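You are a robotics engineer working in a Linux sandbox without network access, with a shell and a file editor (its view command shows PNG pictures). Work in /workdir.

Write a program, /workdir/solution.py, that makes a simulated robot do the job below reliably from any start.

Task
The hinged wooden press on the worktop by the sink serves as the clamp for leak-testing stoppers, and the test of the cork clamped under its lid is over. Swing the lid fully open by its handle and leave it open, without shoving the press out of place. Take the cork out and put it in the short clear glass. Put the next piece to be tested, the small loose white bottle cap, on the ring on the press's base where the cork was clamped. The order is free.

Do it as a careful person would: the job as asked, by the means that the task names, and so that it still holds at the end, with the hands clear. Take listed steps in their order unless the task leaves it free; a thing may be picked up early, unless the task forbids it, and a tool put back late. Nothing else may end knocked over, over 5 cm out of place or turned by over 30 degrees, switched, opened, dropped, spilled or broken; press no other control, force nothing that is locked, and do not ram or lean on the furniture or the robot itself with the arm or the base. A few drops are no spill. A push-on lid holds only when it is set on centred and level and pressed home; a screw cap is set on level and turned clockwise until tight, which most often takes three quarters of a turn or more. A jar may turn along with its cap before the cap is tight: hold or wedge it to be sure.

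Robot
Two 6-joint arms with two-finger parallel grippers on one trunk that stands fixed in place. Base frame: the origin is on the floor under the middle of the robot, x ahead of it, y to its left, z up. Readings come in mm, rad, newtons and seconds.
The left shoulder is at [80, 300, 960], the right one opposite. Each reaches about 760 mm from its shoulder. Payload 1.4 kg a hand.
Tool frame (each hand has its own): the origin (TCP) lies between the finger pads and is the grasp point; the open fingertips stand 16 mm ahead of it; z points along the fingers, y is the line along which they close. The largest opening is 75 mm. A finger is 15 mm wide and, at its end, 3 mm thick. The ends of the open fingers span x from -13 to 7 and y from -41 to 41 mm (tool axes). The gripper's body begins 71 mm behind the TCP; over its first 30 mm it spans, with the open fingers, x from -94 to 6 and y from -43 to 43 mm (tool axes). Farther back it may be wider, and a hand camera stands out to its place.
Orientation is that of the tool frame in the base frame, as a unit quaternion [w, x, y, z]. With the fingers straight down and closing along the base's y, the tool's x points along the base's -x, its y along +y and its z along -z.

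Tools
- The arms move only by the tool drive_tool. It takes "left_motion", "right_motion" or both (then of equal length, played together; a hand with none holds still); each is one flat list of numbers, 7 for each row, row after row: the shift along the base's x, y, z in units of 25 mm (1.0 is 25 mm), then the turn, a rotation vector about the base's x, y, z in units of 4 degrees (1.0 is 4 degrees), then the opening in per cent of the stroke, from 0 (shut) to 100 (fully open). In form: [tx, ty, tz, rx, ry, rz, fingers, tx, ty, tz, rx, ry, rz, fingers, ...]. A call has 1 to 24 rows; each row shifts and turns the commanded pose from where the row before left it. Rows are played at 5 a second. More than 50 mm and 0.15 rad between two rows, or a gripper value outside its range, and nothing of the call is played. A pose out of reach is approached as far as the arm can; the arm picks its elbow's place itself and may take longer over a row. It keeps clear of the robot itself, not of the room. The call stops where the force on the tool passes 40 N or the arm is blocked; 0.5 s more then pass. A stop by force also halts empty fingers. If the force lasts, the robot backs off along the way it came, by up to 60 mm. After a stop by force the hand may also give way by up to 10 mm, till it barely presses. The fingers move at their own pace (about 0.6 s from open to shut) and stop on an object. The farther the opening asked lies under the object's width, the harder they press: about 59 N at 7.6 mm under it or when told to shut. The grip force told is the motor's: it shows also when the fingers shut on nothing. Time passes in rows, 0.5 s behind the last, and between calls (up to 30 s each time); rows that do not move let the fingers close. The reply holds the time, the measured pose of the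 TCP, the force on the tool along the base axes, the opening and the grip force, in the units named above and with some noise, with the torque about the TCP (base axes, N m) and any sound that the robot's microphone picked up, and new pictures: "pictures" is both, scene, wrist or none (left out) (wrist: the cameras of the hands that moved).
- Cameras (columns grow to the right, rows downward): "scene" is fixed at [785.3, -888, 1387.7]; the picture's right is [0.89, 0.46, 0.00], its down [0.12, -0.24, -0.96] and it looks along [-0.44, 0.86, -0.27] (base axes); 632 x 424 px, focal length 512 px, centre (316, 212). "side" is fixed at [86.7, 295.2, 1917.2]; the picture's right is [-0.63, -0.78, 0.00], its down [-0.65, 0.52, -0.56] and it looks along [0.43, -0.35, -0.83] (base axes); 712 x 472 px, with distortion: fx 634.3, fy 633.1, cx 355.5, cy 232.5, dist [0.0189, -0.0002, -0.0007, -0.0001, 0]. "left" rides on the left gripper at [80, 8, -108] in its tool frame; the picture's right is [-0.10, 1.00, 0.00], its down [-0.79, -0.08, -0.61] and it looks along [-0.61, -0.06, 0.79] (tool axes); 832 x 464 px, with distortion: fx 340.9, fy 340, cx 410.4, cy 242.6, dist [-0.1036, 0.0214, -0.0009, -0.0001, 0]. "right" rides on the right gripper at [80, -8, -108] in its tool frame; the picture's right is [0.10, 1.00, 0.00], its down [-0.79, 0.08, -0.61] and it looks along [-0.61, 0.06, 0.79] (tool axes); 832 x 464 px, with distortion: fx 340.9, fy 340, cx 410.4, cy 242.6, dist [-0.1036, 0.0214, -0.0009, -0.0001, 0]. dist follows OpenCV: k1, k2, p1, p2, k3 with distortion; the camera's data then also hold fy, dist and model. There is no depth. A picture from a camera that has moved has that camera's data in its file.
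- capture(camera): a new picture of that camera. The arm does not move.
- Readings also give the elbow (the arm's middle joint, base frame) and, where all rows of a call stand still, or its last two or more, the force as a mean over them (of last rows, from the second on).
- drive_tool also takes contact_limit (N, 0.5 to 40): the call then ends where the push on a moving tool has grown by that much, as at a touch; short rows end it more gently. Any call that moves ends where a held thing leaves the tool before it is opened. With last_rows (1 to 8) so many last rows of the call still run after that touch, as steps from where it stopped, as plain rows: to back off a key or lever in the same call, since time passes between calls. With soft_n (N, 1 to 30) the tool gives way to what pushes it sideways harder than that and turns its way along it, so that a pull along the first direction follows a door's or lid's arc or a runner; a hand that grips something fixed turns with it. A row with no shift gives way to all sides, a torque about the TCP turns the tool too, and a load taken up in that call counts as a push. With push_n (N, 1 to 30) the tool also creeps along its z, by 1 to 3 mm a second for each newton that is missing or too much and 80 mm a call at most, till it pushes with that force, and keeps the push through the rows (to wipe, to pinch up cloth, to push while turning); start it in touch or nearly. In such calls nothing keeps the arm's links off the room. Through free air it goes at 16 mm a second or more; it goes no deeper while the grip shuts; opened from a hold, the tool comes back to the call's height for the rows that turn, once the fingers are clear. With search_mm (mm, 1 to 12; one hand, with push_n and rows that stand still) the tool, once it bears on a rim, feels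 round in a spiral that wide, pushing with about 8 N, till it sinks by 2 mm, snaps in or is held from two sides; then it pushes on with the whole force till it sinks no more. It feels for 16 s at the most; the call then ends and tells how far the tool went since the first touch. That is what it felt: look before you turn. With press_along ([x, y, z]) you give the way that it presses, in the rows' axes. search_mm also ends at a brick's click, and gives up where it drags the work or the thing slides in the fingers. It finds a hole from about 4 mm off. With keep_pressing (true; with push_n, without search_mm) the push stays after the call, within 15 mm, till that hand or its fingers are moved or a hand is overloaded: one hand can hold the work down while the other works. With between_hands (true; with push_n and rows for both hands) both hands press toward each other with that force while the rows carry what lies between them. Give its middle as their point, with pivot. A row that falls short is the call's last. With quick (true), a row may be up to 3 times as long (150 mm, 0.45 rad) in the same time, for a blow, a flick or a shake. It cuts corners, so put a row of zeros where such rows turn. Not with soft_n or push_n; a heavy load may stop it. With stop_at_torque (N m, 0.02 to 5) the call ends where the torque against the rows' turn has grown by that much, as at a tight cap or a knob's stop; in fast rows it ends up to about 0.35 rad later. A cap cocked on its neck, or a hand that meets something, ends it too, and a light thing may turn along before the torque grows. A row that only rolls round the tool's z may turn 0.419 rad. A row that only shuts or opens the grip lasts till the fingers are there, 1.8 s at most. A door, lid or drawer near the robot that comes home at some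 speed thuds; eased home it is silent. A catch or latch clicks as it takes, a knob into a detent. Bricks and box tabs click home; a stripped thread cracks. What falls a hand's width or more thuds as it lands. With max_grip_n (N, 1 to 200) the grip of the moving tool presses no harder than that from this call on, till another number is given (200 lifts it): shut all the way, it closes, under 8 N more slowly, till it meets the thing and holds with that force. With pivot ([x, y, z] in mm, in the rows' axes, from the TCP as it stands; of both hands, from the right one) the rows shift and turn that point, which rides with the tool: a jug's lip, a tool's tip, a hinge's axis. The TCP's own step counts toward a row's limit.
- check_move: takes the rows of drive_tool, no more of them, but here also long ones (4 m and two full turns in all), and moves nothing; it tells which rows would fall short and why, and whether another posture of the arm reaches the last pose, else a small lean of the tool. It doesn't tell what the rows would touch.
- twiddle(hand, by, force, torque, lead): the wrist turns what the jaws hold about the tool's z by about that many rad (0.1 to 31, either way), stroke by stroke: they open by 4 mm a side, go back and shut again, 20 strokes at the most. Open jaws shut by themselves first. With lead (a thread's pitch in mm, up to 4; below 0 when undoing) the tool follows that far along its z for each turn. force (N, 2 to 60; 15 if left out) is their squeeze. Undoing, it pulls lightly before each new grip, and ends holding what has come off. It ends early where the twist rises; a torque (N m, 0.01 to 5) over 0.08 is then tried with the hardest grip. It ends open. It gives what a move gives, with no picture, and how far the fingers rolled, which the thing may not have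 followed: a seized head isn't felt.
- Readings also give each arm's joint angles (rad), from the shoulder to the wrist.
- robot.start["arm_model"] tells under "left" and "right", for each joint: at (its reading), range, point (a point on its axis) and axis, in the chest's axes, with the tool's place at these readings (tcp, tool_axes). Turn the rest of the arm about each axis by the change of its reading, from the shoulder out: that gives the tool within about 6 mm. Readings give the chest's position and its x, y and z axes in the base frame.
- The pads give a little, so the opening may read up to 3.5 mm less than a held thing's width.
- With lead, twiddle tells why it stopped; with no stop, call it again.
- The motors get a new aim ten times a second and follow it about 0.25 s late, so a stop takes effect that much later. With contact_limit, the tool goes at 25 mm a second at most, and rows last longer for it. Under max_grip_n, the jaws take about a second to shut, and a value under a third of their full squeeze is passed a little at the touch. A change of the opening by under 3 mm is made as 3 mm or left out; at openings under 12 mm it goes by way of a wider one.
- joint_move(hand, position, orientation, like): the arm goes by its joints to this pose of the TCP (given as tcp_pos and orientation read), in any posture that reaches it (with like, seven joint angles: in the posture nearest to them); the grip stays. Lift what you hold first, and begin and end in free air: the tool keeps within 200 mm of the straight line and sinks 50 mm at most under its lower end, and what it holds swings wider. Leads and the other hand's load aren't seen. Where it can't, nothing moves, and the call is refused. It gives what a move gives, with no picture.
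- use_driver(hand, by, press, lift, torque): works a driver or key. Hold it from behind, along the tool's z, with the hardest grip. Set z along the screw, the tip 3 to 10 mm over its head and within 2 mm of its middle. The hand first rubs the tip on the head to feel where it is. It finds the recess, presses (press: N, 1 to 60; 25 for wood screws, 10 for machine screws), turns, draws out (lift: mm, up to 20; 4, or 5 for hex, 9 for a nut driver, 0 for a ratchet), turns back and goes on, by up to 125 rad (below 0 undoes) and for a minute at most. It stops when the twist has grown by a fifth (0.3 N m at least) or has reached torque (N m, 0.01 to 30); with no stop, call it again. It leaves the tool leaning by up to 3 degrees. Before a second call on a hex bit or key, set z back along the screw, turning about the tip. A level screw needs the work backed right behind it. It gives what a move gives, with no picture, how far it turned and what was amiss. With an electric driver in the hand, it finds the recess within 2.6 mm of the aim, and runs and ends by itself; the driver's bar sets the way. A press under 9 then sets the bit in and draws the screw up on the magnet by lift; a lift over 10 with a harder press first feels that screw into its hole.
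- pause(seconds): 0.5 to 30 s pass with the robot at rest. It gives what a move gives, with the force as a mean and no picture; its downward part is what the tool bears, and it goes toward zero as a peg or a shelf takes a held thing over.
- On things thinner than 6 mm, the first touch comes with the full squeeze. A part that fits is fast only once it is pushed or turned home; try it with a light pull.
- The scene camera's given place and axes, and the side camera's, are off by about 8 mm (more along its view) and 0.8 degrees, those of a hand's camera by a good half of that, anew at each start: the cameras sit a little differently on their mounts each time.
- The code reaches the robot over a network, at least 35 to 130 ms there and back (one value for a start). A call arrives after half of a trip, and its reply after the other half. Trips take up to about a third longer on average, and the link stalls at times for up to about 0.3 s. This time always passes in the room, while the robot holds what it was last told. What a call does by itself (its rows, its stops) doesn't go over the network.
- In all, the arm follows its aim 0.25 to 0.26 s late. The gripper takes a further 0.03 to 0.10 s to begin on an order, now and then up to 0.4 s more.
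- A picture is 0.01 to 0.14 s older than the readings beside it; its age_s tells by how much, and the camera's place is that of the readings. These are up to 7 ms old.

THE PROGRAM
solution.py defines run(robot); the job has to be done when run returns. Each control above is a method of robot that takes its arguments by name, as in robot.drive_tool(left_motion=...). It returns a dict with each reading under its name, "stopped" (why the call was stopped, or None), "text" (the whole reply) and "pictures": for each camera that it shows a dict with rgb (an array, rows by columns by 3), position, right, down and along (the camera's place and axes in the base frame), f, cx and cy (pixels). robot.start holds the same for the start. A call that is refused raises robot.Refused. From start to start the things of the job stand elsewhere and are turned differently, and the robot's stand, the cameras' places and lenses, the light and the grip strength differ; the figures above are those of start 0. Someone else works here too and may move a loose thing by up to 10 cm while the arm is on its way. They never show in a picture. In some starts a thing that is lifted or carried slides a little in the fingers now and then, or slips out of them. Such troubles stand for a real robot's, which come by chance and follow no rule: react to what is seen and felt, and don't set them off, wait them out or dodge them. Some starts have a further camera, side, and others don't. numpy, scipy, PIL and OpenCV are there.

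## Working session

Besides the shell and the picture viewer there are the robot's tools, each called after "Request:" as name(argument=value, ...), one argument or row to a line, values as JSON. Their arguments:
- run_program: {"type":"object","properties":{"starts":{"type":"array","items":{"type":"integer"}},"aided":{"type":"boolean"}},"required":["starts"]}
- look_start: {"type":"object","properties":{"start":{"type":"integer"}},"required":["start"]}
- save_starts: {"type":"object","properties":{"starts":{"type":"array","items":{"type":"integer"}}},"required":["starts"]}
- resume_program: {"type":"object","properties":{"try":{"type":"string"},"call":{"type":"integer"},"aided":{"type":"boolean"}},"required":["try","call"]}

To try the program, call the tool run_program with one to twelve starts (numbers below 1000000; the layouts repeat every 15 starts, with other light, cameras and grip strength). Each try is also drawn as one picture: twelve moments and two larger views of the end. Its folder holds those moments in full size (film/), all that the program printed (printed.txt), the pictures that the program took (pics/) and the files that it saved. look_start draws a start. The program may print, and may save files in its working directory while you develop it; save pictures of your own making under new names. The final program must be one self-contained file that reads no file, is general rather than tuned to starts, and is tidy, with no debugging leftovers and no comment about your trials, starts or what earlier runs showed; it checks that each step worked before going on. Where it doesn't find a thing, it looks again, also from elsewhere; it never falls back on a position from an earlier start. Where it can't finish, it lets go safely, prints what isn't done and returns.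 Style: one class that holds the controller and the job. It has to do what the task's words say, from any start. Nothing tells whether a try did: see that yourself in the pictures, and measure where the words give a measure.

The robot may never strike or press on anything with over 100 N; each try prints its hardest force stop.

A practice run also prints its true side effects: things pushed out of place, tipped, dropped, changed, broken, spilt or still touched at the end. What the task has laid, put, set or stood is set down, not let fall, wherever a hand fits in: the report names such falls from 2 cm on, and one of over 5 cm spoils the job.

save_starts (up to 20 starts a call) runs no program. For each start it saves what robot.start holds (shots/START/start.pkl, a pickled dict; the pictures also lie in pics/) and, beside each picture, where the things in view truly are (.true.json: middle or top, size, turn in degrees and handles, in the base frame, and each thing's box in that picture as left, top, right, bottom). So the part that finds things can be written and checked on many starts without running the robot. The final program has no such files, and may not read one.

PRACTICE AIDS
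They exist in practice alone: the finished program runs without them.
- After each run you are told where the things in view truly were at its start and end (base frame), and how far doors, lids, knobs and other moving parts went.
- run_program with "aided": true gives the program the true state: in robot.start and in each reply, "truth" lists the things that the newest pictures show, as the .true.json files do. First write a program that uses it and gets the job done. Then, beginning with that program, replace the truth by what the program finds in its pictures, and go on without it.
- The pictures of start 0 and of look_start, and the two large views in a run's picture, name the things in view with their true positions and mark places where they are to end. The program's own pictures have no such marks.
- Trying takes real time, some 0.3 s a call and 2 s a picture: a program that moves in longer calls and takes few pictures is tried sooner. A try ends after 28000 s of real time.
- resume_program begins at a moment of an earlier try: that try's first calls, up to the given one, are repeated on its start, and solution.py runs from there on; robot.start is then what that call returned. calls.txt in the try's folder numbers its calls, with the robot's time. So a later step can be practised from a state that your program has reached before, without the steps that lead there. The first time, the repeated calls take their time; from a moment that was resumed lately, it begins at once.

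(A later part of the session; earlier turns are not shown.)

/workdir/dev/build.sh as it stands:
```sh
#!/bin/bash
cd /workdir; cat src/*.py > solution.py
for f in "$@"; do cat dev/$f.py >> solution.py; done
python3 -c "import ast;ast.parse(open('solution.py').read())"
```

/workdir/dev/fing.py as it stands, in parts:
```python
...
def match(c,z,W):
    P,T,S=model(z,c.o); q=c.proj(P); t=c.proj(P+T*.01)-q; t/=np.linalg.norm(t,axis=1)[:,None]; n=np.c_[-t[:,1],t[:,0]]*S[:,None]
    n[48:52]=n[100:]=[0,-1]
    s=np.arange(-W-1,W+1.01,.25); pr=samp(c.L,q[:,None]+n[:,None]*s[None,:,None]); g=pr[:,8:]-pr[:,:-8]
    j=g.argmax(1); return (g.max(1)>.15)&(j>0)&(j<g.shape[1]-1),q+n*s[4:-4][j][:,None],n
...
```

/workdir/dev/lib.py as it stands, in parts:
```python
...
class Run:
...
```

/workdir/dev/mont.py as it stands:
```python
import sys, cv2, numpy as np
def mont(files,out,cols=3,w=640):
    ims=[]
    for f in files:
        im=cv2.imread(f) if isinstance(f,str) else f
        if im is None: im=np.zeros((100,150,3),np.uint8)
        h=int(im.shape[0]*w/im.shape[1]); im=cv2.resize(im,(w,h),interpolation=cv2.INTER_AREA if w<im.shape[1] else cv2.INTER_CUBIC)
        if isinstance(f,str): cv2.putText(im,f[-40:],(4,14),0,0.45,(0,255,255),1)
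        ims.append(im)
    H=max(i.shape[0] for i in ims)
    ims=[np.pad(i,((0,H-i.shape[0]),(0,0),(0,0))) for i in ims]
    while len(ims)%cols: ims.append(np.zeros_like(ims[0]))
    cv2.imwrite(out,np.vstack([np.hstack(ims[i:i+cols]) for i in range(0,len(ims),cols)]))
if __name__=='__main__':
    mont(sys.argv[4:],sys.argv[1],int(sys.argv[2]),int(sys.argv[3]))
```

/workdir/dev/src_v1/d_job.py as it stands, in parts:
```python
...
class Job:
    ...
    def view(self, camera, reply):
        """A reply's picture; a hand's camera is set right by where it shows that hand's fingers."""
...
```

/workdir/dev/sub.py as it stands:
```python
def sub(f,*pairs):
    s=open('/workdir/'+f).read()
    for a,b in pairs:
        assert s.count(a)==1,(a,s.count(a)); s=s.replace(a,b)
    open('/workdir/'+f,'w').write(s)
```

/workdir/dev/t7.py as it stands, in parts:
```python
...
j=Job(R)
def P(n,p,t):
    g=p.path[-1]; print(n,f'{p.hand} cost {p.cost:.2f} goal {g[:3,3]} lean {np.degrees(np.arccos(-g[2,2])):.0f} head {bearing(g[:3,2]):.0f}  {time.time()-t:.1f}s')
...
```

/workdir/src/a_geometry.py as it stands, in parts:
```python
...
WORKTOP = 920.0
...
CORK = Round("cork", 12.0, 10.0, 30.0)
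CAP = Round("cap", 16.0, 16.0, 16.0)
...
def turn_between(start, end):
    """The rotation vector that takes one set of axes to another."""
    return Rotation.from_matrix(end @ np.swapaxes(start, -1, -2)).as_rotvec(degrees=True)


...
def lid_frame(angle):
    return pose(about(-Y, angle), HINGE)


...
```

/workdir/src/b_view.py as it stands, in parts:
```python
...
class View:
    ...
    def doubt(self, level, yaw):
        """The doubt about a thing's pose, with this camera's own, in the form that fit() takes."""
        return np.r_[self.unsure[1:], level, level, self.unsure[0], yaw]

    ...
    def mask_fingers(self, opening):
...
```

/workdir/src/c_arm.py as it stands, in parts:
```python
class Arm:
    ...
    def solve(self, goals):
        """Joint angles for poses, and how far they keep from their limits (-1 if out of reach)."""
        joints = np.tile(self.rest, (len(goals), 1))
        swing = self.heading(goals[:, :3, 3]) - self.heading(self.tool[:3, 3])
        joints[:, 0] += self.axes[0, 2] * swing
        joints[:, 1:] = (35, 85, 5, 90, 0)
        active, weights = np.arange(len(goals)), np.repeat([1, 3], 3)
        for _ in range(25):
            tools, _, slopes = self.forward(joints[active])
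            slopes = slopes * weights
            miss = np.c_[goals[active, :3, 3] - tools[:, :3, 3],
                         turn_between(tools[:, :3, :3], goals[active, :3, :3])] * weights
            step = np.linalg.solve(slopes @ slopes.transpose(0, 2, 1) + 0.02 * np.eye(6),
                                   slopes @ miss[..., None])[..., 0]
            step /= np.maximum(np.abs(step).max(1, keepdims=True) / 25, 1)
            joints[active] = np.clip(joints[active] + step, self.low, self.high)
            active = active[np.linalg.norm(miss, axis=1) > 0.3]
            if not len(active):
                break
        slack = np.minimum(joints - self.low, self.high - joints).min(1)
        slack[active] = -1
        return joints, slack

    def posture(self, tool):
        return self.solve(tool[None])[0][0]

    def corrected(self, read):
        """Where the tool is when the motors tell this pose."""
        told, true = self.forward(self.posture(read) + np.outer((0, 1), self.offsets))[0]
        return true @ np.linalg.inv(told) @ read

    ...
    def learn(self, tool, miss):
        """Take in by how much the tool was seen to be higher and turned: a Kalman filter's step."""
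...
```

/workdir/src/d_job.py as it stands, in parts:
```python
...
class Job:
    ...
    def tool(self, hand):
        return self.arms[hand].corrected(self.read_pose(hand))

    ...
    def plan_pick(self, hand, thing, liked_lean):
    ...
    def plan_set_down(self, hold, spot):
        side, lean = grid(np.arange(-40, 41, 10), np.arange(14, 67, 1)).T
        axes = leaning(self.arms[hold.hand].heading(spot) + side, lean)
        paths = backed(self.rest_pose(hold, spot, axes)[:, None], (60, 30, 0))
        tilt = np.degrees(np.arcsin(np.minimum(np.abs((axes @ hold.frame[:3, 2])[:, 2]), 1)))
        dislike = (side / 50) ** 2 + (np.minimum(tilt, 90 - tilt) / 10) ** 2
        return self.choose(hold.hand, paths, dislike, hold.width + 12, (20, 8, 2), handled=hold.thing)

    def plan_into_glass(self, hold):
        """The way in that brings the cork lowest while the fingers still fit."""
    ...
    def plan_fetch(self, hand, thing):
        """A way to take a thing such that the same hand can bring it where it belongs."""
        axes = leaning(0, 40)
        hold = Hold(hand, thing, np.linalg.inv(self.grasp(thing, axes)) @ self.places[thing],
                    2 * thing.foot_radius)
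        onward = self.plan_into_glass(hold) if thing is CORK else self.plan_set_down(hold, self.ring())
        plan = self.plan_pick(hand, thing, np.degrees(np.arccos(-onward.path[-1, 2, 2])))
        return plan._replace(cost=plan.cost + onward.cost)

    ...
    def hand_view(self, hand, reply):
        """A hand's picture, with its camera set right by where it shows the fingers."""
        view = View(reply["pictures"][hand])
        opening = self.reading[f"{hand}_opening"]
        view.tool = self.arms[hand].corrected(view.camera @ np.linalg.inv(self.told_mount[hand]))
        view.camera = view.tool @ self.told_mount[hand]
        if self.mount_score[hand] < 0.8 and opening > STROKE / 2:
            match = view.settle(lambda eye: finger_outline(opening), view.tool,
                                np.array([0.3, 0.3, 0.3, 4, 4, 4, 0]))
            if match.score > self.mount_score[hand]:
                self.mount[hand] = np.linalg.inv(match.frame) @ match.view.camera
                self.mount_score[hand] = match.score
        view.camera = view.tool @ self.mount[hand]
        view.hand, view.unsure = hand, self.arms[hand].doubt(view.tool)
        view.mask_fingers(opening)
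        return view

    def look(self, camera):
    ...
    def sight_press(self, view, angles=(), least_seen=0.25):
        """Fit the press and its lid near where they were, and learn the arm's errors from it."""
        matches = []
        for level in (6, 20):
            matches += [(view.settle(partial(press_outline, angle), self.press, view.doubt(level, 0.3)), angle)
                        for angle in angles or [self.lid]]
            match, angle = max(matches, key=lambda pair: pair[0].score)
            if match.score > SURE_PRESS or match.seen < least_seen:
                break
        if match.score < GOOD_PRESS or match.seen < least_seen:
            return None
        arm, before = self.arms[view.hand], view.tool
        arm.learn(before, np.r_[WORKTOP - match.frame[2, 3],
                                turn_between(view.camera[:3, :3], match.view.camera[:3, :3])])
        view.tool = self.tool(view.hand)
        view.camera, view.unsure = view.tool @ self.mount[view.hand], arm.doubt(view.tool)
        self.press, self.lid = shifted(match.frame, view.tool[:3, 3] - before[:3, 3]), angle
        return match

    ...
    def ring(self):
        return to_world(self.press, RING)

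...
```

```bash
        brown = match.view.brownness(to_world(match.frame, grid(*[(-4, 4)] * 3))).mean()
        return thing is GLASS or (brown > 0.4) == (thing is CORK)

    def sight(self, view, thing, attitudes=(np.eye(3),)):
        """Bring a thing's pose up to date, near where it was or else anywhere in the picture."""
        def guesses():
            if thing in self.places:
                yield [self.places[thing]]
            for attitude in attitudes:
                yield [frame for height, admits in self.supports(view, thing) for frame in
                       view.scan_round(thing, attitude, height + half_height(thing, attitude), admits)]

        shape = partial(round_outline, thing)
        for frames in guesses():
            matches = [view.settle(shape, frame, view.doubt(6, 8), 2) for frame in frames]
            matches = [match for match in matches if self.looks_like(thing, match)]
            if matches:
                match = max(matches, key=lambda match: match.score)
                self.places[thing] = match.frame
                return match
        return None

    def track(self, view, thing):
        """Sight a thing that the hand is closing in on; it must still be about where it was."""
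        before = self.places[thing][:3, 3]
        match = self.sight(view, thing)
        if not match:
            self.hints[thing] = self.places.pop(thing)[:3, 3]
            raise Setback(f"the {thing.name} is not where it was")
        if np.linalg.norm(match.frame[:3, 3] - before) > 25:
            raise Setback(f"the {thing.name} stands elsewhere")
        return match

    def turn_to(self, spot):
        """Bring a hand's camera to bear on a spot, and return that hand."""
        hands = [self.hold.hand] if self.hold else HANDS
        plan = self.best([self.plan_look(hand, spot) for hand in hands], "look there")
        self.opening[plan.hand] = 0 if self.hold else STROKE
        self.travel(plan.hand, plan.path[0])
        return plan.hand

    def locate(self, thing):
        """Search the worktop for a thing whose place is not known."""
        attitudes = [np.eye(3)]
        if thing is not GLASS:
            attitudes += list(about(Z, np.arange(0, 180, 22.5)) @ about(Y, 90))
        for spot in search_spots(self.hints.get(thing)):
            if thing not in self.places:
                self.sight(self.observe(self.turn_to(spot)), thing, attitudes)
        if thing not in self.places:
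            raise Setback(f"the {thing.name} is not to be seen")

    def sight_hold(self, view):
        """Bring the held thing's pose in the fingers up to date."""
        match = view.settle(partial(round_outline, self.hold.thing), view.tool @ self.hold.frame,
                            np.array([6, 6, 6, 3, 3, 4, 0]))
        if match.score > GOOD_THING:
            frame = np.linalg.inv(view.tool) @ view.camera @ np.linalg.inv(match.view.camera) @ match.frame
            self.hold = self.hold._replace(frame=frame)
        return match

    def cork_in_glass(self):
        self.locate(GLASS)
        match = self.track(self.observe(self.turn_to(self.places[GLASS][:3, 3])), GLASS)
        floor = grid(*[np.arange(-24, 25, 2)] * 2, [GLASS_FLOOR + 11 - GLASS.height / 2])
        floor = floor[np.linalg.norm(floor[:, :2], axis=1) < 24]
        return np.mean(match.view.brownness(floor + match.frame[:3, 3]) > 0.5) > 0.12

    def ring(self):
        return to_world(self.press, RING)

    def on_ring(self, thing, within):
        if thing not in self.places:
            return False
        x, y, z = to_frame(self.press, self.places[thing][:3, 3]) - RING
        return np.hypot(x, y) < within and z > 0

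    # ---- handling ----

    def swing(self, plan):
        """Take the handle with a grip light enough to slide on it, and lead the lid over."""
        hand, path = plan.hand, plan.path
        self.opening[hand] = HANDLE_OPENING
        self.travel(hand, backed(self.press @ path[0], 75))
        try:
            for back in (55, 25, 0):
                self.watch_press(hand)
                self.glide(hand, backed(self.press @ path[0], back))
            self.glide(hand, self.press @ path[0], within=3)
            self.grip(hand, 0, max_grip_n=HANDLE_GRIP)
            if not self.lead_handle(hand, self.press @ path):
                self.lead_handle(hand, self.press @ path[::-1])
                raise PressLost("the lid did not come along")
            self.lid = LID_OPEN
        finally:
            self.grip(hand, 60, max_grip_n=200)
            self.glide(hand, backed(self.tool(hand), 60))

    def lead_handle(self, hand, path):
        """Follow the handle's path from where the hand is; tell whether it got to the end."""
        postures = self.arms[hand].solve(path)[0]
        for _ in range(len(path) // 2):
            if not 10 < self.reading[f"{hand}_opening"] < 30:
                return False
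            node = np.argmin(np.linalg.norm(path[:, :3, 3] - self.tool(hand)[:3, 3], axis=1))
            if node == len(path) - 1:
                return True
            with contextlib.suppress(Setback):
                self.steer(hand, postures[node + 1:node + 5], 18)
        return False

    def pick(self, thing, plan):
        hand, axes = plan.hand, plan.path[-1, :3, :3]
        self.opening[hand] = PICK_OPENING
        self.travel(hand, plan.path[0])
        try:
            for back in (45, 18, 0, 0):
                self.track(self.observe(hand) if back else self.look(hand), thing)
                self.glide(hand, backed(self.grasp(thing, axes), back), within=None if back else 3)
            width = self.grip(hand, 0, max_grip_n=CARRY_GRIP)
            if not 12 < width < 38:
                self.grip(hand, PICK_OPENING)
                raise Setback(f"the fingers missed the {thing.name}")
            frame = np.linalg.inv(self.tool(hand)) @ self.places.pop(thing)
            frame[1, 3] = 0  # the fingers centre it
            self.hold = Hold(hand, thing, frame, width)
        finally:
            self.glide(hand, backed(self.tool(hand), 70))

    def let_go(self, gap):
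        hold, self.hold = self.hold, None
        self.hints[hold.thing] = self.tool(hold.hand)[:3, 3]
        self.grip(hold.hand, hold.width + gap)

    def set_down(self, spot):
        """Rest the held thing on a spot that is given in the press's frame."""
        hand, thing = self.hold.hand, self.hold.thing
        plan = self.best([self.plan_set_down(self.hold, to_world(self.press, spot))], "set it down there")
        axes = plan.path[-1, :3, :3]
        self.travel(hand, plan.path[0])
        try:
            for back in (35, 14, -1):
                self.sight_hold(self.watch_press(hand))
                goal = backed(self.rest_pose(self.hold, to_world(self.press, spot), axes), back)
                self.glide(hand, goal)
            self.glide(hand, goal, within=3)
            self.let_go(14)
            self.places[thing] = pose(place=to_world(self.press, spot) + Z * thing.height / 2)
        finally:
            self.glide(hand, backed(self.tool(hand), 60))

    def lower_into_glass(self):
        hand, width = self.hold.hand, self.hold.width
        plan = self.best([self.plan_into_glass(self.hold)], "reach into the glass")
        goal = shifted(plan.path[-1], -self.places[GLASS][:3, 3])
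        self.travel(hand, plan.path[0])
        try:
            for above in (plan.path[0, 2, 3] - plan.path[-1, 2, 3] - 15, 25, 10):
                view = self.look(hand)
                self.sight_hold(view)
                self.track(view, GLASS)
                self.glide(hand, shifted(goal, self.places[GLASS][:3, 3] + Z * above))
            self.glide(hand, shifted(goal, self.places[GLASS][:3, 3]), within=2.5)
            self.let_go(3.5)
            self.grip(hand, width)  # fingers that bear on the wall would lift the glass
        finally:
            here = self.tool(hand)
            self.glide(hand, shifted(here, Z * (plan.path[0, 2, 3] - here[2, 3])))

    def fetch(self, thing):
        """Get a thing into a hand that can deliver it, if need be by way of the other hand."""
        if self.hold:
            return
        self.locate(thing)
        plan = min((self.plan_fetch(hand, thing) for hand in HANDS), key=lambda plan: plan.cost)
        if np.isfinite(plan.cost):
            return self.pick(thing, plan)
        plan = min((self.plan_pick(hand, thing, 40) for hand in HANDS), key=lambda plan: plan.cost)
        if np.isinf(plan.cost):
            self.hints[thing] = self.places.pop(thing)[:3, 3]
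            raise Setback(f"no hand can take the {thing.name}")
        self.pick(thing, plan)
        self.set_down(SPARE_SPOT)
        raise Setback(f"the {thing.name} is now on the press's base, for the other hand")

    # ---- the job ----

    def survey(self):
        for hand in HANDS:
            self.park(hand)
        self.find_press()
        for hand in HANDS:
            view = self.observe(hand)
            for thing in (GLASS, CAP):
                if thing not in self.places:
                    self.sight(view, thing)
        self.locate(GLASS)

    def open_lid(self):
        if self.lid < LID_OPEN:
            self.swing(self.best([self.plan_swing(hand) for hand in HANDS], "swing the lid"))
        self.watch_press(self.turn_to(self.ring()), (LID_ON_CORK, *(LID_OPEN - np.array([16, 8, 4, 0]))))
        if self.lid < LID_OPEN:
            raise Setback("the lid is not fully open")
        self.places[CORK] = pose(place=self.ring() + Z * CORK.height / 2)

    def move_cork(self):
        if not self.hold and CORK not in self.places and self.cork_in_glass():
            return
        self.locate(GLASS)
        self.fetch(CORK)
        self.lower_into_glass()
        if not self.cork_in_glass():
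            raise Setback("the cork is not in the glass")

    def move_cap(self):
        if self.on_ring(CORK, 35):
            raise Setback("the cork is still on the ring")
        if not self.hold:
            self.locate(CAP)
        if not self.on_ring(CAP, 12):
            self.fetch(CAP)
            self.set_down(RING)
        self.track(self.watch_press(self.turn_to(self.ring())), CAP)
        if not self.on_ring(CAP, 12):
            raise Setback("the cap is not on the ring")

    def free_hands(self):
        if self.hold:
            self.set_down(SPARE_SPOT)

    def withdraw(self):
        if self.working:
            self.park(self.working)

    def attempt(self, step):
        """Try a step till it works; tell whether it did."""
        press_lost = False
        for _ in range(ATTEMPTS):
            try:
                if press_lost:
                    self.find_press()
                step()
                return True
            except (Setback, self.robot.Refused) as why:
                print(f"Setback: {why}")
                press_lost = isinstance(why, PressLost)
        return False

    def run(self):
        opened = self.attempt(self.survey) and self.attempt(self.open_lid)
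        undone = [] if opened else ["the lid is not open"]
        for step, lack in ((self.move_cork, "the cork is not in the glass"),
                           (self.move_cap, "the cap is not on the ring")):
            if not (opened and not self.hold and self.attempt(step)):
                undone.append(lack)
                self.attempt(self.free_hands)
        if not self.attempt(self.withdraw):
            undone.append("a hand is not drawn back")
        print("Not done: " + "; ".join(undone) if undone else "Done.")


def run(robot):
    Job(robot).run()
EOF
cd dev; python3 - <<'EOF'
from sub import sub
sub('src/d_job.py',('''    """A step did not work out and may be tried again."""
''','''    """A step did not work out and may be tried again."""


class PressLost(Setback):
    """The press has to be found afresh before the next try."""
'''))
sub('src/a_geometry.py',("from scipy.spatial","from scipy.interpolate import interp1d\nfrom scipy.spatial"),
("WORK_AREA = np.array([(325, -620), (800, 620)])","WORK_AREA = np.array([(325, -620), (760, 620)])"),
("LID_ON_CORK, LID_OPEN = 14.5, 112.0\n","SPARE_SPOT = np.array([190.0, 0.0, 28.0])\nLID_ON_CORK, LID_OPEN = 14.5, 112.0\n"),
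("STROKE = 75.0\n","""FINGERTIP, FINGER_CORNER = np.array([-2.0, 0.0, 12.0]), FINGER_FRONT[0]
STROKE, PICK_OPENING, HANDLE_OPENING = 75.0, 60.0, 46.0
HANDLE_GRIP, CARRY_GRIP = 4, 20  # newtons

GOOD_PRESS, SURE_PRESS, GOOD_THING = 0.55, 0.68, 0.55  # shares of an outline that meet edges
ATTEMPTS = 7
"""),
("def to_world(",'''def backed(tool, distance):
    """Tool poses drawn back along their fingers."""
    return tool @ pose(place=np.multiply.outer(distance, -Z))


def steps_between(poses):
    """The shifts and the turns that lead from each pose to the next."""
    return np.diff(poses[:, :3, 3], axis=0), turn_between(poses[:-1, :3, :3], poses[1:, :3, :3])


def to_world('''),
("def leaning(",'''def search_spots(hint=None):
    """Spots on the worktop to look at, beginning around a hint if there is one."""
    spots = grid((430, 620), (250, -250, 80, -80, 420, -420), [WORKTOP])
    if hint is None:
        return spots
    return [np.r_[hint[:2], WORKTOP], *sorted(spots, key=lambda spot: np.linalg.norm(spot - hint))]


def leaning('''))
sub('src/b_view.py',("        self.tool = None\n","        self.hand = self.tool = None\n        self.unsure = np.array([5, 0.6, 0.6, 0.6])  # the camera's height and its aim\n"),
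('''    def doubt(self, level, height, yaw=0.0):''','''    def doubt(self, level, yaw):'''),
('''        aim = 0.6 if self.tool is None else 2.0
        return np.array([aim, aim, aim, level, level, height, yaw])''','''        return np.r_[self.unsure[1:], level, level, self.unsure[0], yaw]'''))
sub('dev/wrap.py',("    if c in HANDS: _EV.append((v.index, 'view', self.reading[c + '_opening'], v.tool, v.camera, self.mount_score[c]))\n    return v",
"    if c in HANDS: _note(self, v)\n    return v\ndef _note(s, v): _EV.append((v.index, 'view', s.reading[v.hand + '_opening'], v.tool, v.camera, (v.unsure, s.press, s.lid, dict(s.places), s.hold and (s.hold.thing.name, s.hold.frame))))\ndef _sp(s, m, v, *a):\n    _note(s, v); return _m('press', m, s.lid) + f' lid {s.lid} offs {s.arms[v.hand].offsets}'"),
("_spy('sight_press', lambda s, m, *a: _m('press', m, s.lid) + f' lid {s.lid}')","_spy('sight_press', _sp)"),
("(r, getattr(s, 'share', None))","r"),
("_spy(_n, _p)\n","""_spy(_n, _p)
_glide = Job.glide
def _glide2(self, hand, goal, within=None):
    _glide(self, hand, goal, within); _TXT[-1] += f' err {self.tool(hand)[:3,3] - goal[:3,3]}'
Job.glide = _glide2
"""))
sub('dev/lib.py',("        if i in s.views: _,_,v.opening,v.tool,v.camera,_=s.views[i]; v.mask_fingers(v.opening)","""        if i in s.views:
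            _,_,v.opening,v.tool,v.camera,v.state=s.views[i]; v.mask_fingers(v.opening); v.hand=s.cam(i)
            v.unsure=v.state[0] if isinstance(v.state,tuple) else np.array([4,2,2,2.])"""))
EOF
cd ..; dev/build.sh wrap; cat dev/t7.py | head -30
```

```text
from lib import *
class R: start=pickle.load(open('../shots/0/start.pkl','rb'))
j=Job(R)
def P(n,p,t):
    g=p.path[-1]; print(n,f'{p.hand} cost {p.cost:.2f} goal {g[:3,3]} lean {np.degrees(np.arccos(-g[2,2])):.0f} head {bearing(g[:3,2]):.0f}  {time.time()-t:.1f}s')
for dy in (0,50):
    j.press=shifted(PT,Y*dy); j.lid=14.5; j.places={GLASS:pose(place=(450,230,957.5)),CAP:pose(place=(520,-250+dy,928))}
    for h in HANDS:
        t=time.time(); p=j.plan_swing(h); P('swing',p,t)
        for k,a in((0,14.5),(-1,109)): print('   ',(np.linalg.inv(lid_frame(a))@p.path[k])[:3].T.ravel().round(2).tolist())
    j.lid=112; j.places[CORK]=pose(place=j.ring()+Z*15)
    for h in HANDS:
        t=time.time(); P('look',j.plan_look(h,j.ring()),t)
        t=time.time(); P('cork',j.plan_pick(h,CORK,30),t)
    hold=Hold('left',CORK,np.linalg.inv(j.grasp(CORK,leaning(0,44)))@j.places.pop(CORK),22)
    for g in ((364,222),(450,230),(561,257),(650,280)):
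        j.places[GLASS]=pose(place=(*g,957.5)); t=time.time(); p=j.plan_into_glass('left',hold); P('glass',p,t); print('    cork',(p.path[-1]@hold.frame)[:3,3])
    for h in HANDS:
        hold=Hold(h,CAP,np.linalg.inv(j.grasp(CAP,leaning(0,45)))@j.places[CAP],32)
        t=time.time(); p=j.plan_set_down(h,hold,j.ring()); P('down',p,t)
        t=time.time(); P('cap',j.plan_pick(h,CAP,np.degrees(np.arccos(-p.path[-1,2,2]))),t)
```

```bash
cd /workdir/dev; python3 - <<'EOF'
from lib import *
r=Run('007_start4'); print([k for k in r.log[8][2]])
from sub import sub
sub('dev/t7.py',("j.plan_into_glass('left',hold)","j.plan_into_glass(hold)"),("j.plan_set_down(h,hold,j.ring())","j.plan_set_down(hold,j.ring())"),("P('cork',j.plan_pick(h,CORK,30),t)","P('cork',j.plan_fetch(h,CORK),t)"),("P('cap',j.plan_pick(h,CAP,np.degrees(np.arccos(-p.path[-1,2,2]))),t)","P('cap',j.plan_fetch(h,CAP),t)"),("        for k,a in((0,14.5),(-1,109)): print('   ',(np.linalg.inv(lid_frame(a))@p.path[k])[:3].T.ravel().round(2).tolist())\n",""))
EOF
python3 t7.py
```

```text
['stopped', 'text', 'taken', 'truth', 'pictures']
swing left cost 0.70 goal [-87.3   2.4 245.1] lean 101 head 127  0.4s
swing right cost inf goal [-80.6  -3.  230.1] lean 85 head -88  0.4s
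look left cost 0.98 goal [ 501.2   61.9 1078.2] lean 40 head -28  0.0s
cork left cost 5.82 goal [589.   14.5 980.1] lean 42 head -28  0.7s
look right cost 0.98 goal [ 502.7  -44.6 1078.2] lean 40 head 30  0.0s
cork right cost inf goal [588.9   5.1 979.8] lean 44 head 30  1.3s
glass left cost 3.66 goal [361.1 222.7 976. ] lean 17 head -14  0.6s
    cork [362.1 222.5 956.6]
glass left cost 3.77 goal [450. 230. 976.] lean 21 head -10  0.6s
    cork [452.4 229.6 956.7]
glass left cost 4.16 goal [567.  256.5 980. ] lean 33 head -5  0.8s
    cork [573.3 255.9 961.6]
glass left cost 5.23 goal [656.  279.8 988. ] lean 49 head -2  1.0s
    cork [667.2 279.4 972.1]
down left cost 0.00 goal [588.6  14.7 966.7] lean 45 head -28  0.1s
cap left cost inf goal [ 521.7 -245.5  940.4] lean 14 head -110  0.2s
down right cost 0.00 goal [588.8   5.1 966.7] lean 45 head 30  0.1s
cap right cost 0.09 goal [ 510.5 -251.   939.1] lean 42 head 6  0.2s
swing left cost 0.55 goal [-82.3   2.5 230.5] lean 93 head 123  0.4s
swing right cost inf goal [-80.6  -3.  230.1] lean 85 head -88  0.5s
look left cost 0.92 goal [ 508.3   99.8 1087.3] lean 35 head -24  0.0s
cork left cost 5.15 goal [589.1  63.7 980.5] lean 38 head -24  0.8s
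look right cost 1.07 goal [ 497.5   -6.9 1068.2] lean 45 head 34  0.0s
cork right cost inf goal [588.6  54.2 979. ] lean 50 head 34  1.3s
glass left cost 3.66 goal [361.1 222.7 976. ] lean 17 head -14  0.7s
    cork [362.1 222.5 956.6]
glass left cost 3.77 goal [450. 230. 976.] lean 21 head -10  0.6s
    cork [452.4 229.6 956.7]
glass left cost 4.16 goal [567.  256.5 980. ] lean 33 head -5  0.8s
    cork [573.3 255.9 961.6]
glass left cost 5.23 goal [656.  279.8 988. ] lean 49 head -2  1.1s
    cork [667.2 279.4 972.1]
down left cost 0.00 goal [588.3  64.  966.7] lean 45 head -24  0.1s
cap left cost 2.89 goal [ 512.8 -192.1  937.7] lean 52 head -47  0.2s
down right cost 0.32 goal [588.6  54.2 967. ] lean 48 head 34  0.1s
cap right cost 0.82 goal [ 510.2 -202.1  938.6] lean 46 head 12  0.2s
```

```bash
cd /workdir/dev; python3 - <<'EOF'
from sub import sub
sub('src/d_job.py',('''        view.tool = self.arms[hand].corrected(view.camera @ np.linalg.inv(self.told_mount[hand]))
        view.camera = view.tool @ self.told_mount[hand]
''','''        view.hand, view.tool = hand, view.camera @ np.linalg.inv(self.told_mount[hand])
        view.read_tool = view.tool
'''),('''        view.camera = view.tool @ self.mount[hand]
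        view.hand, view.unsure = hand, self.arms[hand].doubt(view.tool)
        view.mask_fingers(opening)
        return view
''','''        self.set_right(view)
        view.mask_fingers(opening)
        return view

    def set_right(self, view):
        """Give a hand's view the pose that follows from what is known of that arm's errors."""
        arm = self.arms[view.hand]
        view.tool = arm.corrected(view.read_tool)
        view.camera, view.unsure = view.tool @ self.mount[view.hand], arm.doubt(view.tool)
'''),('''        arm, before = self.arms[view.hand], view.tool
        arm.learn(before, np.r_[WORKTOP - match.frame[2, 3],
                                turn_between(view.camera[:3, :3], match.view.camera[:3, :3])])
        view.tool = self.tool(view.hand)
        view.camera, view.unsure = view.tool @ self.mount[view.hand], arm.doubt(view.tool)
''','''        before, swing = view.tool, turn_between(view.camera[:3, :3], match.view.camera[:3, :3])
        self.arms[view.hand].learn(before, np.r_[WORKTOP - match.frame[2, 3], swing])
        self.set_right(view)
'''),("plan = self.plan_pick(hand, thing, np.degrees(np.arccos(-onward.path[-1, 2, 2])))","plan = self.plan_pick(hand, thing, max(40, np.degrees(np.arccos(-onward.path[-1, 2, 2]))))"))
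sub('src/b_view.py',("self.hand = self.tool = None","self.hand = self.tool = self.read_tool = None"))
sub('src/c_arm.py',("        slack = np.minimum(joints - self.low, self.high - joints).min(1)\n","""        # Near full stretch small moves take large turns, so the elbow's slack counts for less.
        slack = np.minimum((joints - self.low) / (1, 1, 3, 1, 1, 1), self.high - joints).min(1)
"""))
sub('dev/t7.py',("  {time.time()-t:.1f}s')"," q {j.arms[p.hand].posture(j.press@g if n==\"swing\" else g)-j.arms[p.hand].low} {time.time()-t:.1f}s')"))
EOF
python3 t7.py | grep -v inf | grep -v '^   '; cd ..; dev/build.sh wrap
```

```text
swing left cost 0.98 goal [-87.3   2.4 245.1] lean 101 head 127 q [160.  143.2  13.9  74.4  77.2 149.4] 0.4s
look left cost 1.04 goal [ 501.2   61.9 1078.2] lean 40 head -28 q [176.4 117.2  27.4 147.6  88.  118. ] 0.0s
cork left cost 4.08 goal [588.5  14.8 979.6] lean 46 head -28 q [176.4 133.4  27.2 125.7  88.  118. ] 0.8s
look right cost 1.07 goal [ 493.2  -50.1 1068.2] lean 45 head 30 q [178.  109.6  43.8 133.8  88.  118. ] 0.0s
glass left cost 3.66 goal [361.1 222.7 976. ] lean 17 head -14 q [162.4  90.3  79.  146.   88.  118. ] 0.7s
glass left cost 3.77 goal [450. 230. 976.] lean 21 head -10 q [158.2 105.4  61.7 144.1  88.  118. ] 0.6s
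glass left cost 4.34 goal [567.  256.5 978. ] lean 33 head -5 q [152.9 120.9  42.2 136.2  88.  118. ] 0.7s
glass left cost 5.57 goal [656.  279.8 990. ] lean 53 head -2 q [149.9 124.9  43.5 110.9  88.  118. ] 1.0s
down left cost 0.03 goal [588.5  14.8 966.8] lean 46 head -28 q [176.4 133.   30.9 122.4  88.  118. ] 0.1s
down right cost 0.11 goal [588.6   5.  966.8] lean 46 head 30 q [178.  136.4  24.8 125.   88.  118. ] 0.1s
cap right cost 0.42 goal [ 510.3 -251.1  938.8] lean 44 head 6 q [154.2 100.5  85.  102.8  88.  118. ] 0.2s
swing left cost 0.83 goal [-87.3   2.4 245.1] lean 101 head 127 q [154.9 139.4  21.   70.8  72.2 150.4] 0.4s
look left cost 0.98 goal [ 497.6  104.6 1078.2] lean 40 head -24 q [172.1 110.6  37.3 144.3  88.  118. ] 0.0s
cork left cost 3.92 goal [588.6  63.9 980.1] lean 42 head -24 q [172.1 131.3  28.6 130.4  88.  118. ] 0.8s
look right cost 1.07 goal [ 474.   -22.7 1096.5] lean 45 head 34 q [181.8 111.7  34.1 141.5  88.  118. ] 0.0s
glass left cost 3.66 goal [361.1 222.7 976. ] lean 17 head -14 q [162.4  90.3  79.  146.   88.  118. ] 0.6s
glass left cost 3.77 goal [450. 230. 976.] lean 21 head -10 q [158.2 105.4  61.7 144.1  88.  118. ] 0.7s
glass left cost 4.34 goal [567.  256.5 978. ] lean 33 head -5 q [152.9 120.9  42.2 136.2  88.  118. ] 0.7s
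glass left cost 5.57 goal [656.  279.8 990. ] lean 53 head -2 q [149.9 124.9  43.5 110.9  88.  118. ] 1.0s
down left cost 0.00 goal [588.3  64.  966.7] lean 45 head -24 q [172.1 127.4  39.9 120.   88.  118. ] 0.1s
cap left cost 3.23 goal [ 512.8 -192.1  937.7] lean 52 head -47 q [195.4 152.5   4.8 122.9  88.  118. ] 0.2s
down right cost 0.81 goal [588.6  54.2 967. ] lean 48 head 34 q [181.8 144.9  10.2 129.1  88.  118. ] 0.1s
cap right cost 1.32 goal [ 510.2 -202.1  938.6] lean 46 head 12 q [160.3 101.   85.6  99.7  88.  118. ] 0.2s
```

Request:
run_program(
  starts=[0,12,7],
  aided=true,
)

```text
start 0: the program crashed; ended at 109 s after 77 calls; force stops 0; side effects: none; picture: runs/010_start0/film.png
truly, at the start (base frame, mm): plantain press lid middle [591.0, 6.0, 994.0], turned to 14.5 degrees (shut 0.0, open 112.0); bottle cork middle [597.0, 10.0, 963.0], turned -90.0 degrees; rum glass middle [385.0, 236.0, 958.0], turned -137.0 degrees; lid middle [520.0, -250.0, 928.0], turned -90.0 degrees; ring on the plantain press top [597.0, 10.0, 948.0], turned 120.0 degrees; cutlery cupboard left drawer middle [519.0, 230.0, 765.0], slid to 0.0 (shut 0.0, open 420.0); plantain press middle [562.0, -11.0, 948.0], turned -60.0 degrees
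truly, at the end (base frame, mm): plantain press lid middle [720.0, 82.0, 1050.0], turned to 112.0 degrees (shut 0.0, open 112.0); bottle cork middle [377.0, 238.0, 944.0], turned -72.0 degrees; rum glass middle [385.0, 236.0, 958.0], turned -137.0 degrees; lid middle [594.0, 11.0, 956.0], turned -67.0 degrees; ring on the plantain press top [597.0, 10.0, 948.0], turned 120.0 degrees; cutlery cupboard left drawer middle [519.0, 230.0, 765.0], slid to 0.0 (shut 0.0, open 420.0); plantain press middle [562.0, -10.0, 948.0], turned -60.0 degrees; cutlery cupboard right drawer middle [519.0, -214.0, 765.0], slid to 0.0 (shut 0.0, open 420.0)
truly, parts that move: plantain press lid turns from 0 (shut) to 112 (open) degrees: 14.5 at the start, 14.5 to 112 on the way, 112 at the end; cutlery cupboard left drawer slides from 0 (shut) to 420 (open) mm: 0 at the start, 0 to 0 on the way, 0 at the end; cutlery cupboard right drawer slides from 0 (shut) to 420 (open) mm: 0 at the start, 0 to 0 on the way, 0 at the end; spray bottle trigger turns from 0 (shut) to 20 (open) degrees: -0 at the start, -0 to -0 on the way, -0 at the end
Setback: the lid did not come along
Done.
mount [86. 90.] time 108.8 calls 78
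Traceback (most recent call last):
  File "solution.py", line 1255, in run
    pickle.dump((_LOG, _EV), open('log.pkl', 'wb')); open('trace.txt', 'w').write('\n'.join(_TXT) + '\n')
    ~~~~~~~~~~~^^^^^^^^^^^^^^^^^^^^^^^^^^^^^^^^^^^^
_pickle.PicklingError: Can't pickle <class '<run_path>.Round'>: import of module '<run_path>' failed

start 12: the program crashed; ended at 104 s after 76 calls; force stops 0; side effects: none; picture: runs/010_start12/film.png
truly, at the start (base frame, mm): plantain press lid middle [591.0, 56.0, 994.0], turned to 14.5 degrees (shut 0.0, open 112.0); bottle cork middle [597.0, 60.0, 963.0], turned -90.0 degrees; rum glass middle [387.0, 273.0, 958.0], turned 32.0 degrees; lid middle [520.0, -200.0, 928.0], turned -90.0 degrees; ring on the plantain press top [597.0, 60.0, 948.0], turned 120.0 degrees; cutlery cupboard left drawer middle [519.0, 280.0, 765.0], slid to 0.0 (shut 0.0, open 420.0); plantain press middle [562.0, 39.0, 948.0], turned -60.0 degrees
truly, at the end (base frame, mm): plantain press lid middle [720.0, 131.0, 1050.0], turned to 112.0 degrees (shut 0.0, open 112.0); bottle cork middle [383.0, 274.0, 944.0], turned -71.0 degrees; rum glass middle [387.0, 273.0, 958.0], turned 32.0 degrees; lid middle [595.0, 60.0, 956.0], turned -68.0 degrees; ring on the plantain press top [597.0, 60.0, 948.0], turned 120.0 degrees; plantain press middle [562.0, 39.0, 948.0], turned -60.0 degrees; cutlery cupboard left drawer middle [519.0, 280.0, 765.0], slid to 0.0 (shut 0.0, open 420.0); cutlery cupboard right drawer middle [519.0, -164.0, 765.0], slid to 0.0 (shut 0.0, open 420.0)
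truly, parts that move: plantain press lid turns from 0 (shut) to 112 (open) degrees: 14.5 at the start, 14.5 to 112 on the way, 112 at the end; cutlery cupboard left drawer slides from 0 (shut) to 420 (open) mm: 0 at the start, 0 to 0 on the way, 0 at the end; cutlery cupboard right drawer slides from 0 (shut) to 420 (open) mm: 0 at the start, 0 to 0 on the way, 0 at the end; spray bottle trigger turns from 0 (shut) to 20 (open) degrees: -0 at the start, -0 to -0 on the way, -0 at the end
Setback: the lid did not come along
Done.
mount [86. 93.] time 103.6 calls 77
Traceback (most recent call last):
  File "solution.py", line 1255, in run
    pickle.dump((_LOG, _EV), open('log.pkl', 'wb')); open('trace.txt', 'w').write('\n'.join(_TXT) + '\n')
    ~~~~~~~~~~~^^^^^^^^^^^^^^^^^^^^^^^^^^^^^^^^^^^^
_pickle.PicklingError: Can't pickle <class '<run_path>.Round'>: import of module '<run_path>' failed

start 7: the program crashed; ended at 110 s after 79 calls; force stops 0; side effects: none; picture: runs/010_start7/film.png
truly, at the start (base frame, mm): plantain press lid middle [591.0, 6.0, 994.0], turned to 14.5 degrees (shut 0.0, open 112.0); bottle cork middle [597.0, 10.0, 963.0], turned -90.0 degrees; rum glass middle [492.0, 214.0, 958.0], turned 38.0 degrees; lid middle [520.0, -250.0, 928.0], turned -90.0 degrees; ring on the plantain press top [597.0, 10.0, 948.0], turned 120.0 degrees; cutlery cupboard left drawer middle [519.0, 230.0, 765.0], slid to 0.0 (shut 0.0, open 420.0); plantain press middle [562.0, -11.0, 948.0], turned -60.0 degrees
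truly, at the end (base frame, mm): plantain press lid middle [720.0, 81.0, 1050.0], turned to 112.0 degrees (shut 0.0, open 112.0); bottle cork middle [486.0, 217.0, 944.0], turned -71.0 degrees; rum glass middle [492.0, 214.0, 958.0], turned 39.0 degrees; lid middle [596.0, 13.0, 956.0], turned -65.0 degrees; ring on the plantain press top [597.0, 10.0, 948.0], turned 120.0 degrees; plantain press middle [562.0, -10.0, 948.0], turned -60.0 degrees; cutlery cupboard left drawer middle [519.0, 230.0, 765.0], slid to 0.0 (shut 0.0, open 420.0)
truly, parts that move: plantain press lid turns from 0 (shut) to 112 (open) degrees: 14.5 at the start, 14.4 to 112 on the way, 112 at the end; cutlery cupboard left drawer slides from 0 (shut) to 420 (open) mm: 0 at the start, 0 to 0 on the way, 0 at the end; cutlery cupboard right drawer slides from 0 (shut) to 420 (open) mm: 0 at the start, 0 to 0 on the way, 0 at the end; spray bottle trigger turns from 0 (shut) to 20 (open) degrees: -0 at the start, -0 to -0 on the way, -0 at the end
Setback: the lid did not come along
Done.
mount [88. 92.] time 110.3 calls 80
Traceback (most recent call last):
  File "solution.py", line 1255, in run
    pickle.dump((_LOG, _EV), open('log.pkl', 'wb')); open('trace.txt', 'w').write('\n'.join(_TXT) + '\n')
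    ~~~~~~~~~~~^^^^^^^^^^^^^^^^^^^^^^^^^^^^^^^^^^^^
_pickle.PicklingError: Can't pickle <class '<run_path>.Round'>: import of module '<run_path>' failed
```

```bash
cd /workdir/dev; python3 - <<'EOF'
from sub import sub
sub('dev/wrap.py',("dict(s.places)","{k.name: f for k, f in s.places.items()}"))
EOF
cd ..; dev/build.sh wrap; sed -n 1,36p runs/010_start7/calls.txt | cut -c1-150; ls runs/010_start7
```

```text
1 2.4 s drive_tool
2 4.4 s drive_tool
3 4.5 s capture
4 4.7 s capture
5 7.7 s capture
6 8.6 s capture
7 14.7 s drive_tool
8 14.8 s capture
9 16.3 s drive_tool
10 16.4 s capture
11 17.9 s drive_tool
12 18.0 s capture
13 19.7 s drive_tool
14 23.0 s drive_tool
15 23.8 s drive_tool
16 25.9 s drive_tool
17 27.7 s drive_tool
18 29.1 s drive_tool
19 30.5 s drive_tool
20 32.0 s drive_tool
21 33.5 s drive_tool
22 34.5 s drive_tool
23 36.1 s drive_tool
24 39.6 s drive_tool
25 39.8 s capture
26 39.9 s capture
27 47.8 s drive_tool
28 47.9 s capture
29 52.3 s drive_tool
30 52.4 s capture
31 53.7 s drive_tool
32 53.8 s capture
33 55.1 s drive_tool
34 55.2 s capture
35 56.4 s drive_tool
36 57.2 s drive_tool
calls.txt
film
film.png
log.pkl
pics
printed.txt
solution.py
```

Request:
run_program(
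  starts=[7],
  aided=true,
)

```text
start 7: the program ran to its end; ended at 113 s after 80 calls; force stops 0; side effects: none; picture: runs/011_start7/film.png
truly, at the start (base frame, mm): plantain press lid middle [591.0, 6.0, 994.0], turned to 14.5 degrees (shut 0.0, open 112.0); bottle cork middle [597.0, 10.0, 963.0], turned -90.0 degrees; rum glass middle [492.0, 214.0, 958.0], turned 38.0 degrees; lid middle [520.0, -250.0, 928.0], turned -90.0 degrees; ring on the plantain press top [597.0, 10.0, 948.0], turned 120.0 degrees; cutlery cupboard left drawer middle [519.0, 230.0, 765.0], slid to 0.0 (shut 0.0, open 420.0); plantain press middle [562.0, -11.0, 948.0], turned -60.0 degrees
truly, at the end (base frame, mm): plantain press lid middle [720.0, 81.0, 1050.0], turned to 112.0 degrees (shut 0.0, open 112.0); bottle cork middle [527.0, 309.0, 944.0], turned -60.0 degrees; rum glass middle [526.0, 307.0, 958.0], turned 35.0 degrees; lid middle [596.0, 12.0, 956.0], turned -69.0 degrees; ring on the plantain press top [597.0, 10.0, 948.0], turned 120.0 degrees; plantain press middle [562.0, -10.0, 948.0], turned -60.0 degrees; cutlery cupboard left drawer middle [519.0, 230.0, 765.0], slid to 0.0 (shut 0.0, open 420.0)
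truly, parts that move: plantain press lid turns from 0 (shut) to 112 (open) degrees: 14.5 at the start, 14.3 to 112 on the way, 112 at the end; cutlery cupboard left drawer slides from 0 (shut) to 420 (open) mm: 0 at the start, 0 to 0 on the way, 0 at the end; cutlery cupboard right drawer slides from 0 (shut) to 420 (open) mm: 0 at the start, 0 to 0 on the way, 0 at the end; spray bottle trigger turns from 0 (shut) to 20 (open) degrees: -0 at the start, -0 to -0 on the way, -0 at the end
Setback: the lid did not come along
Setback: the glass stands elsewhere
Done.
mount [88. 92.] time 112.5 calls 81
```

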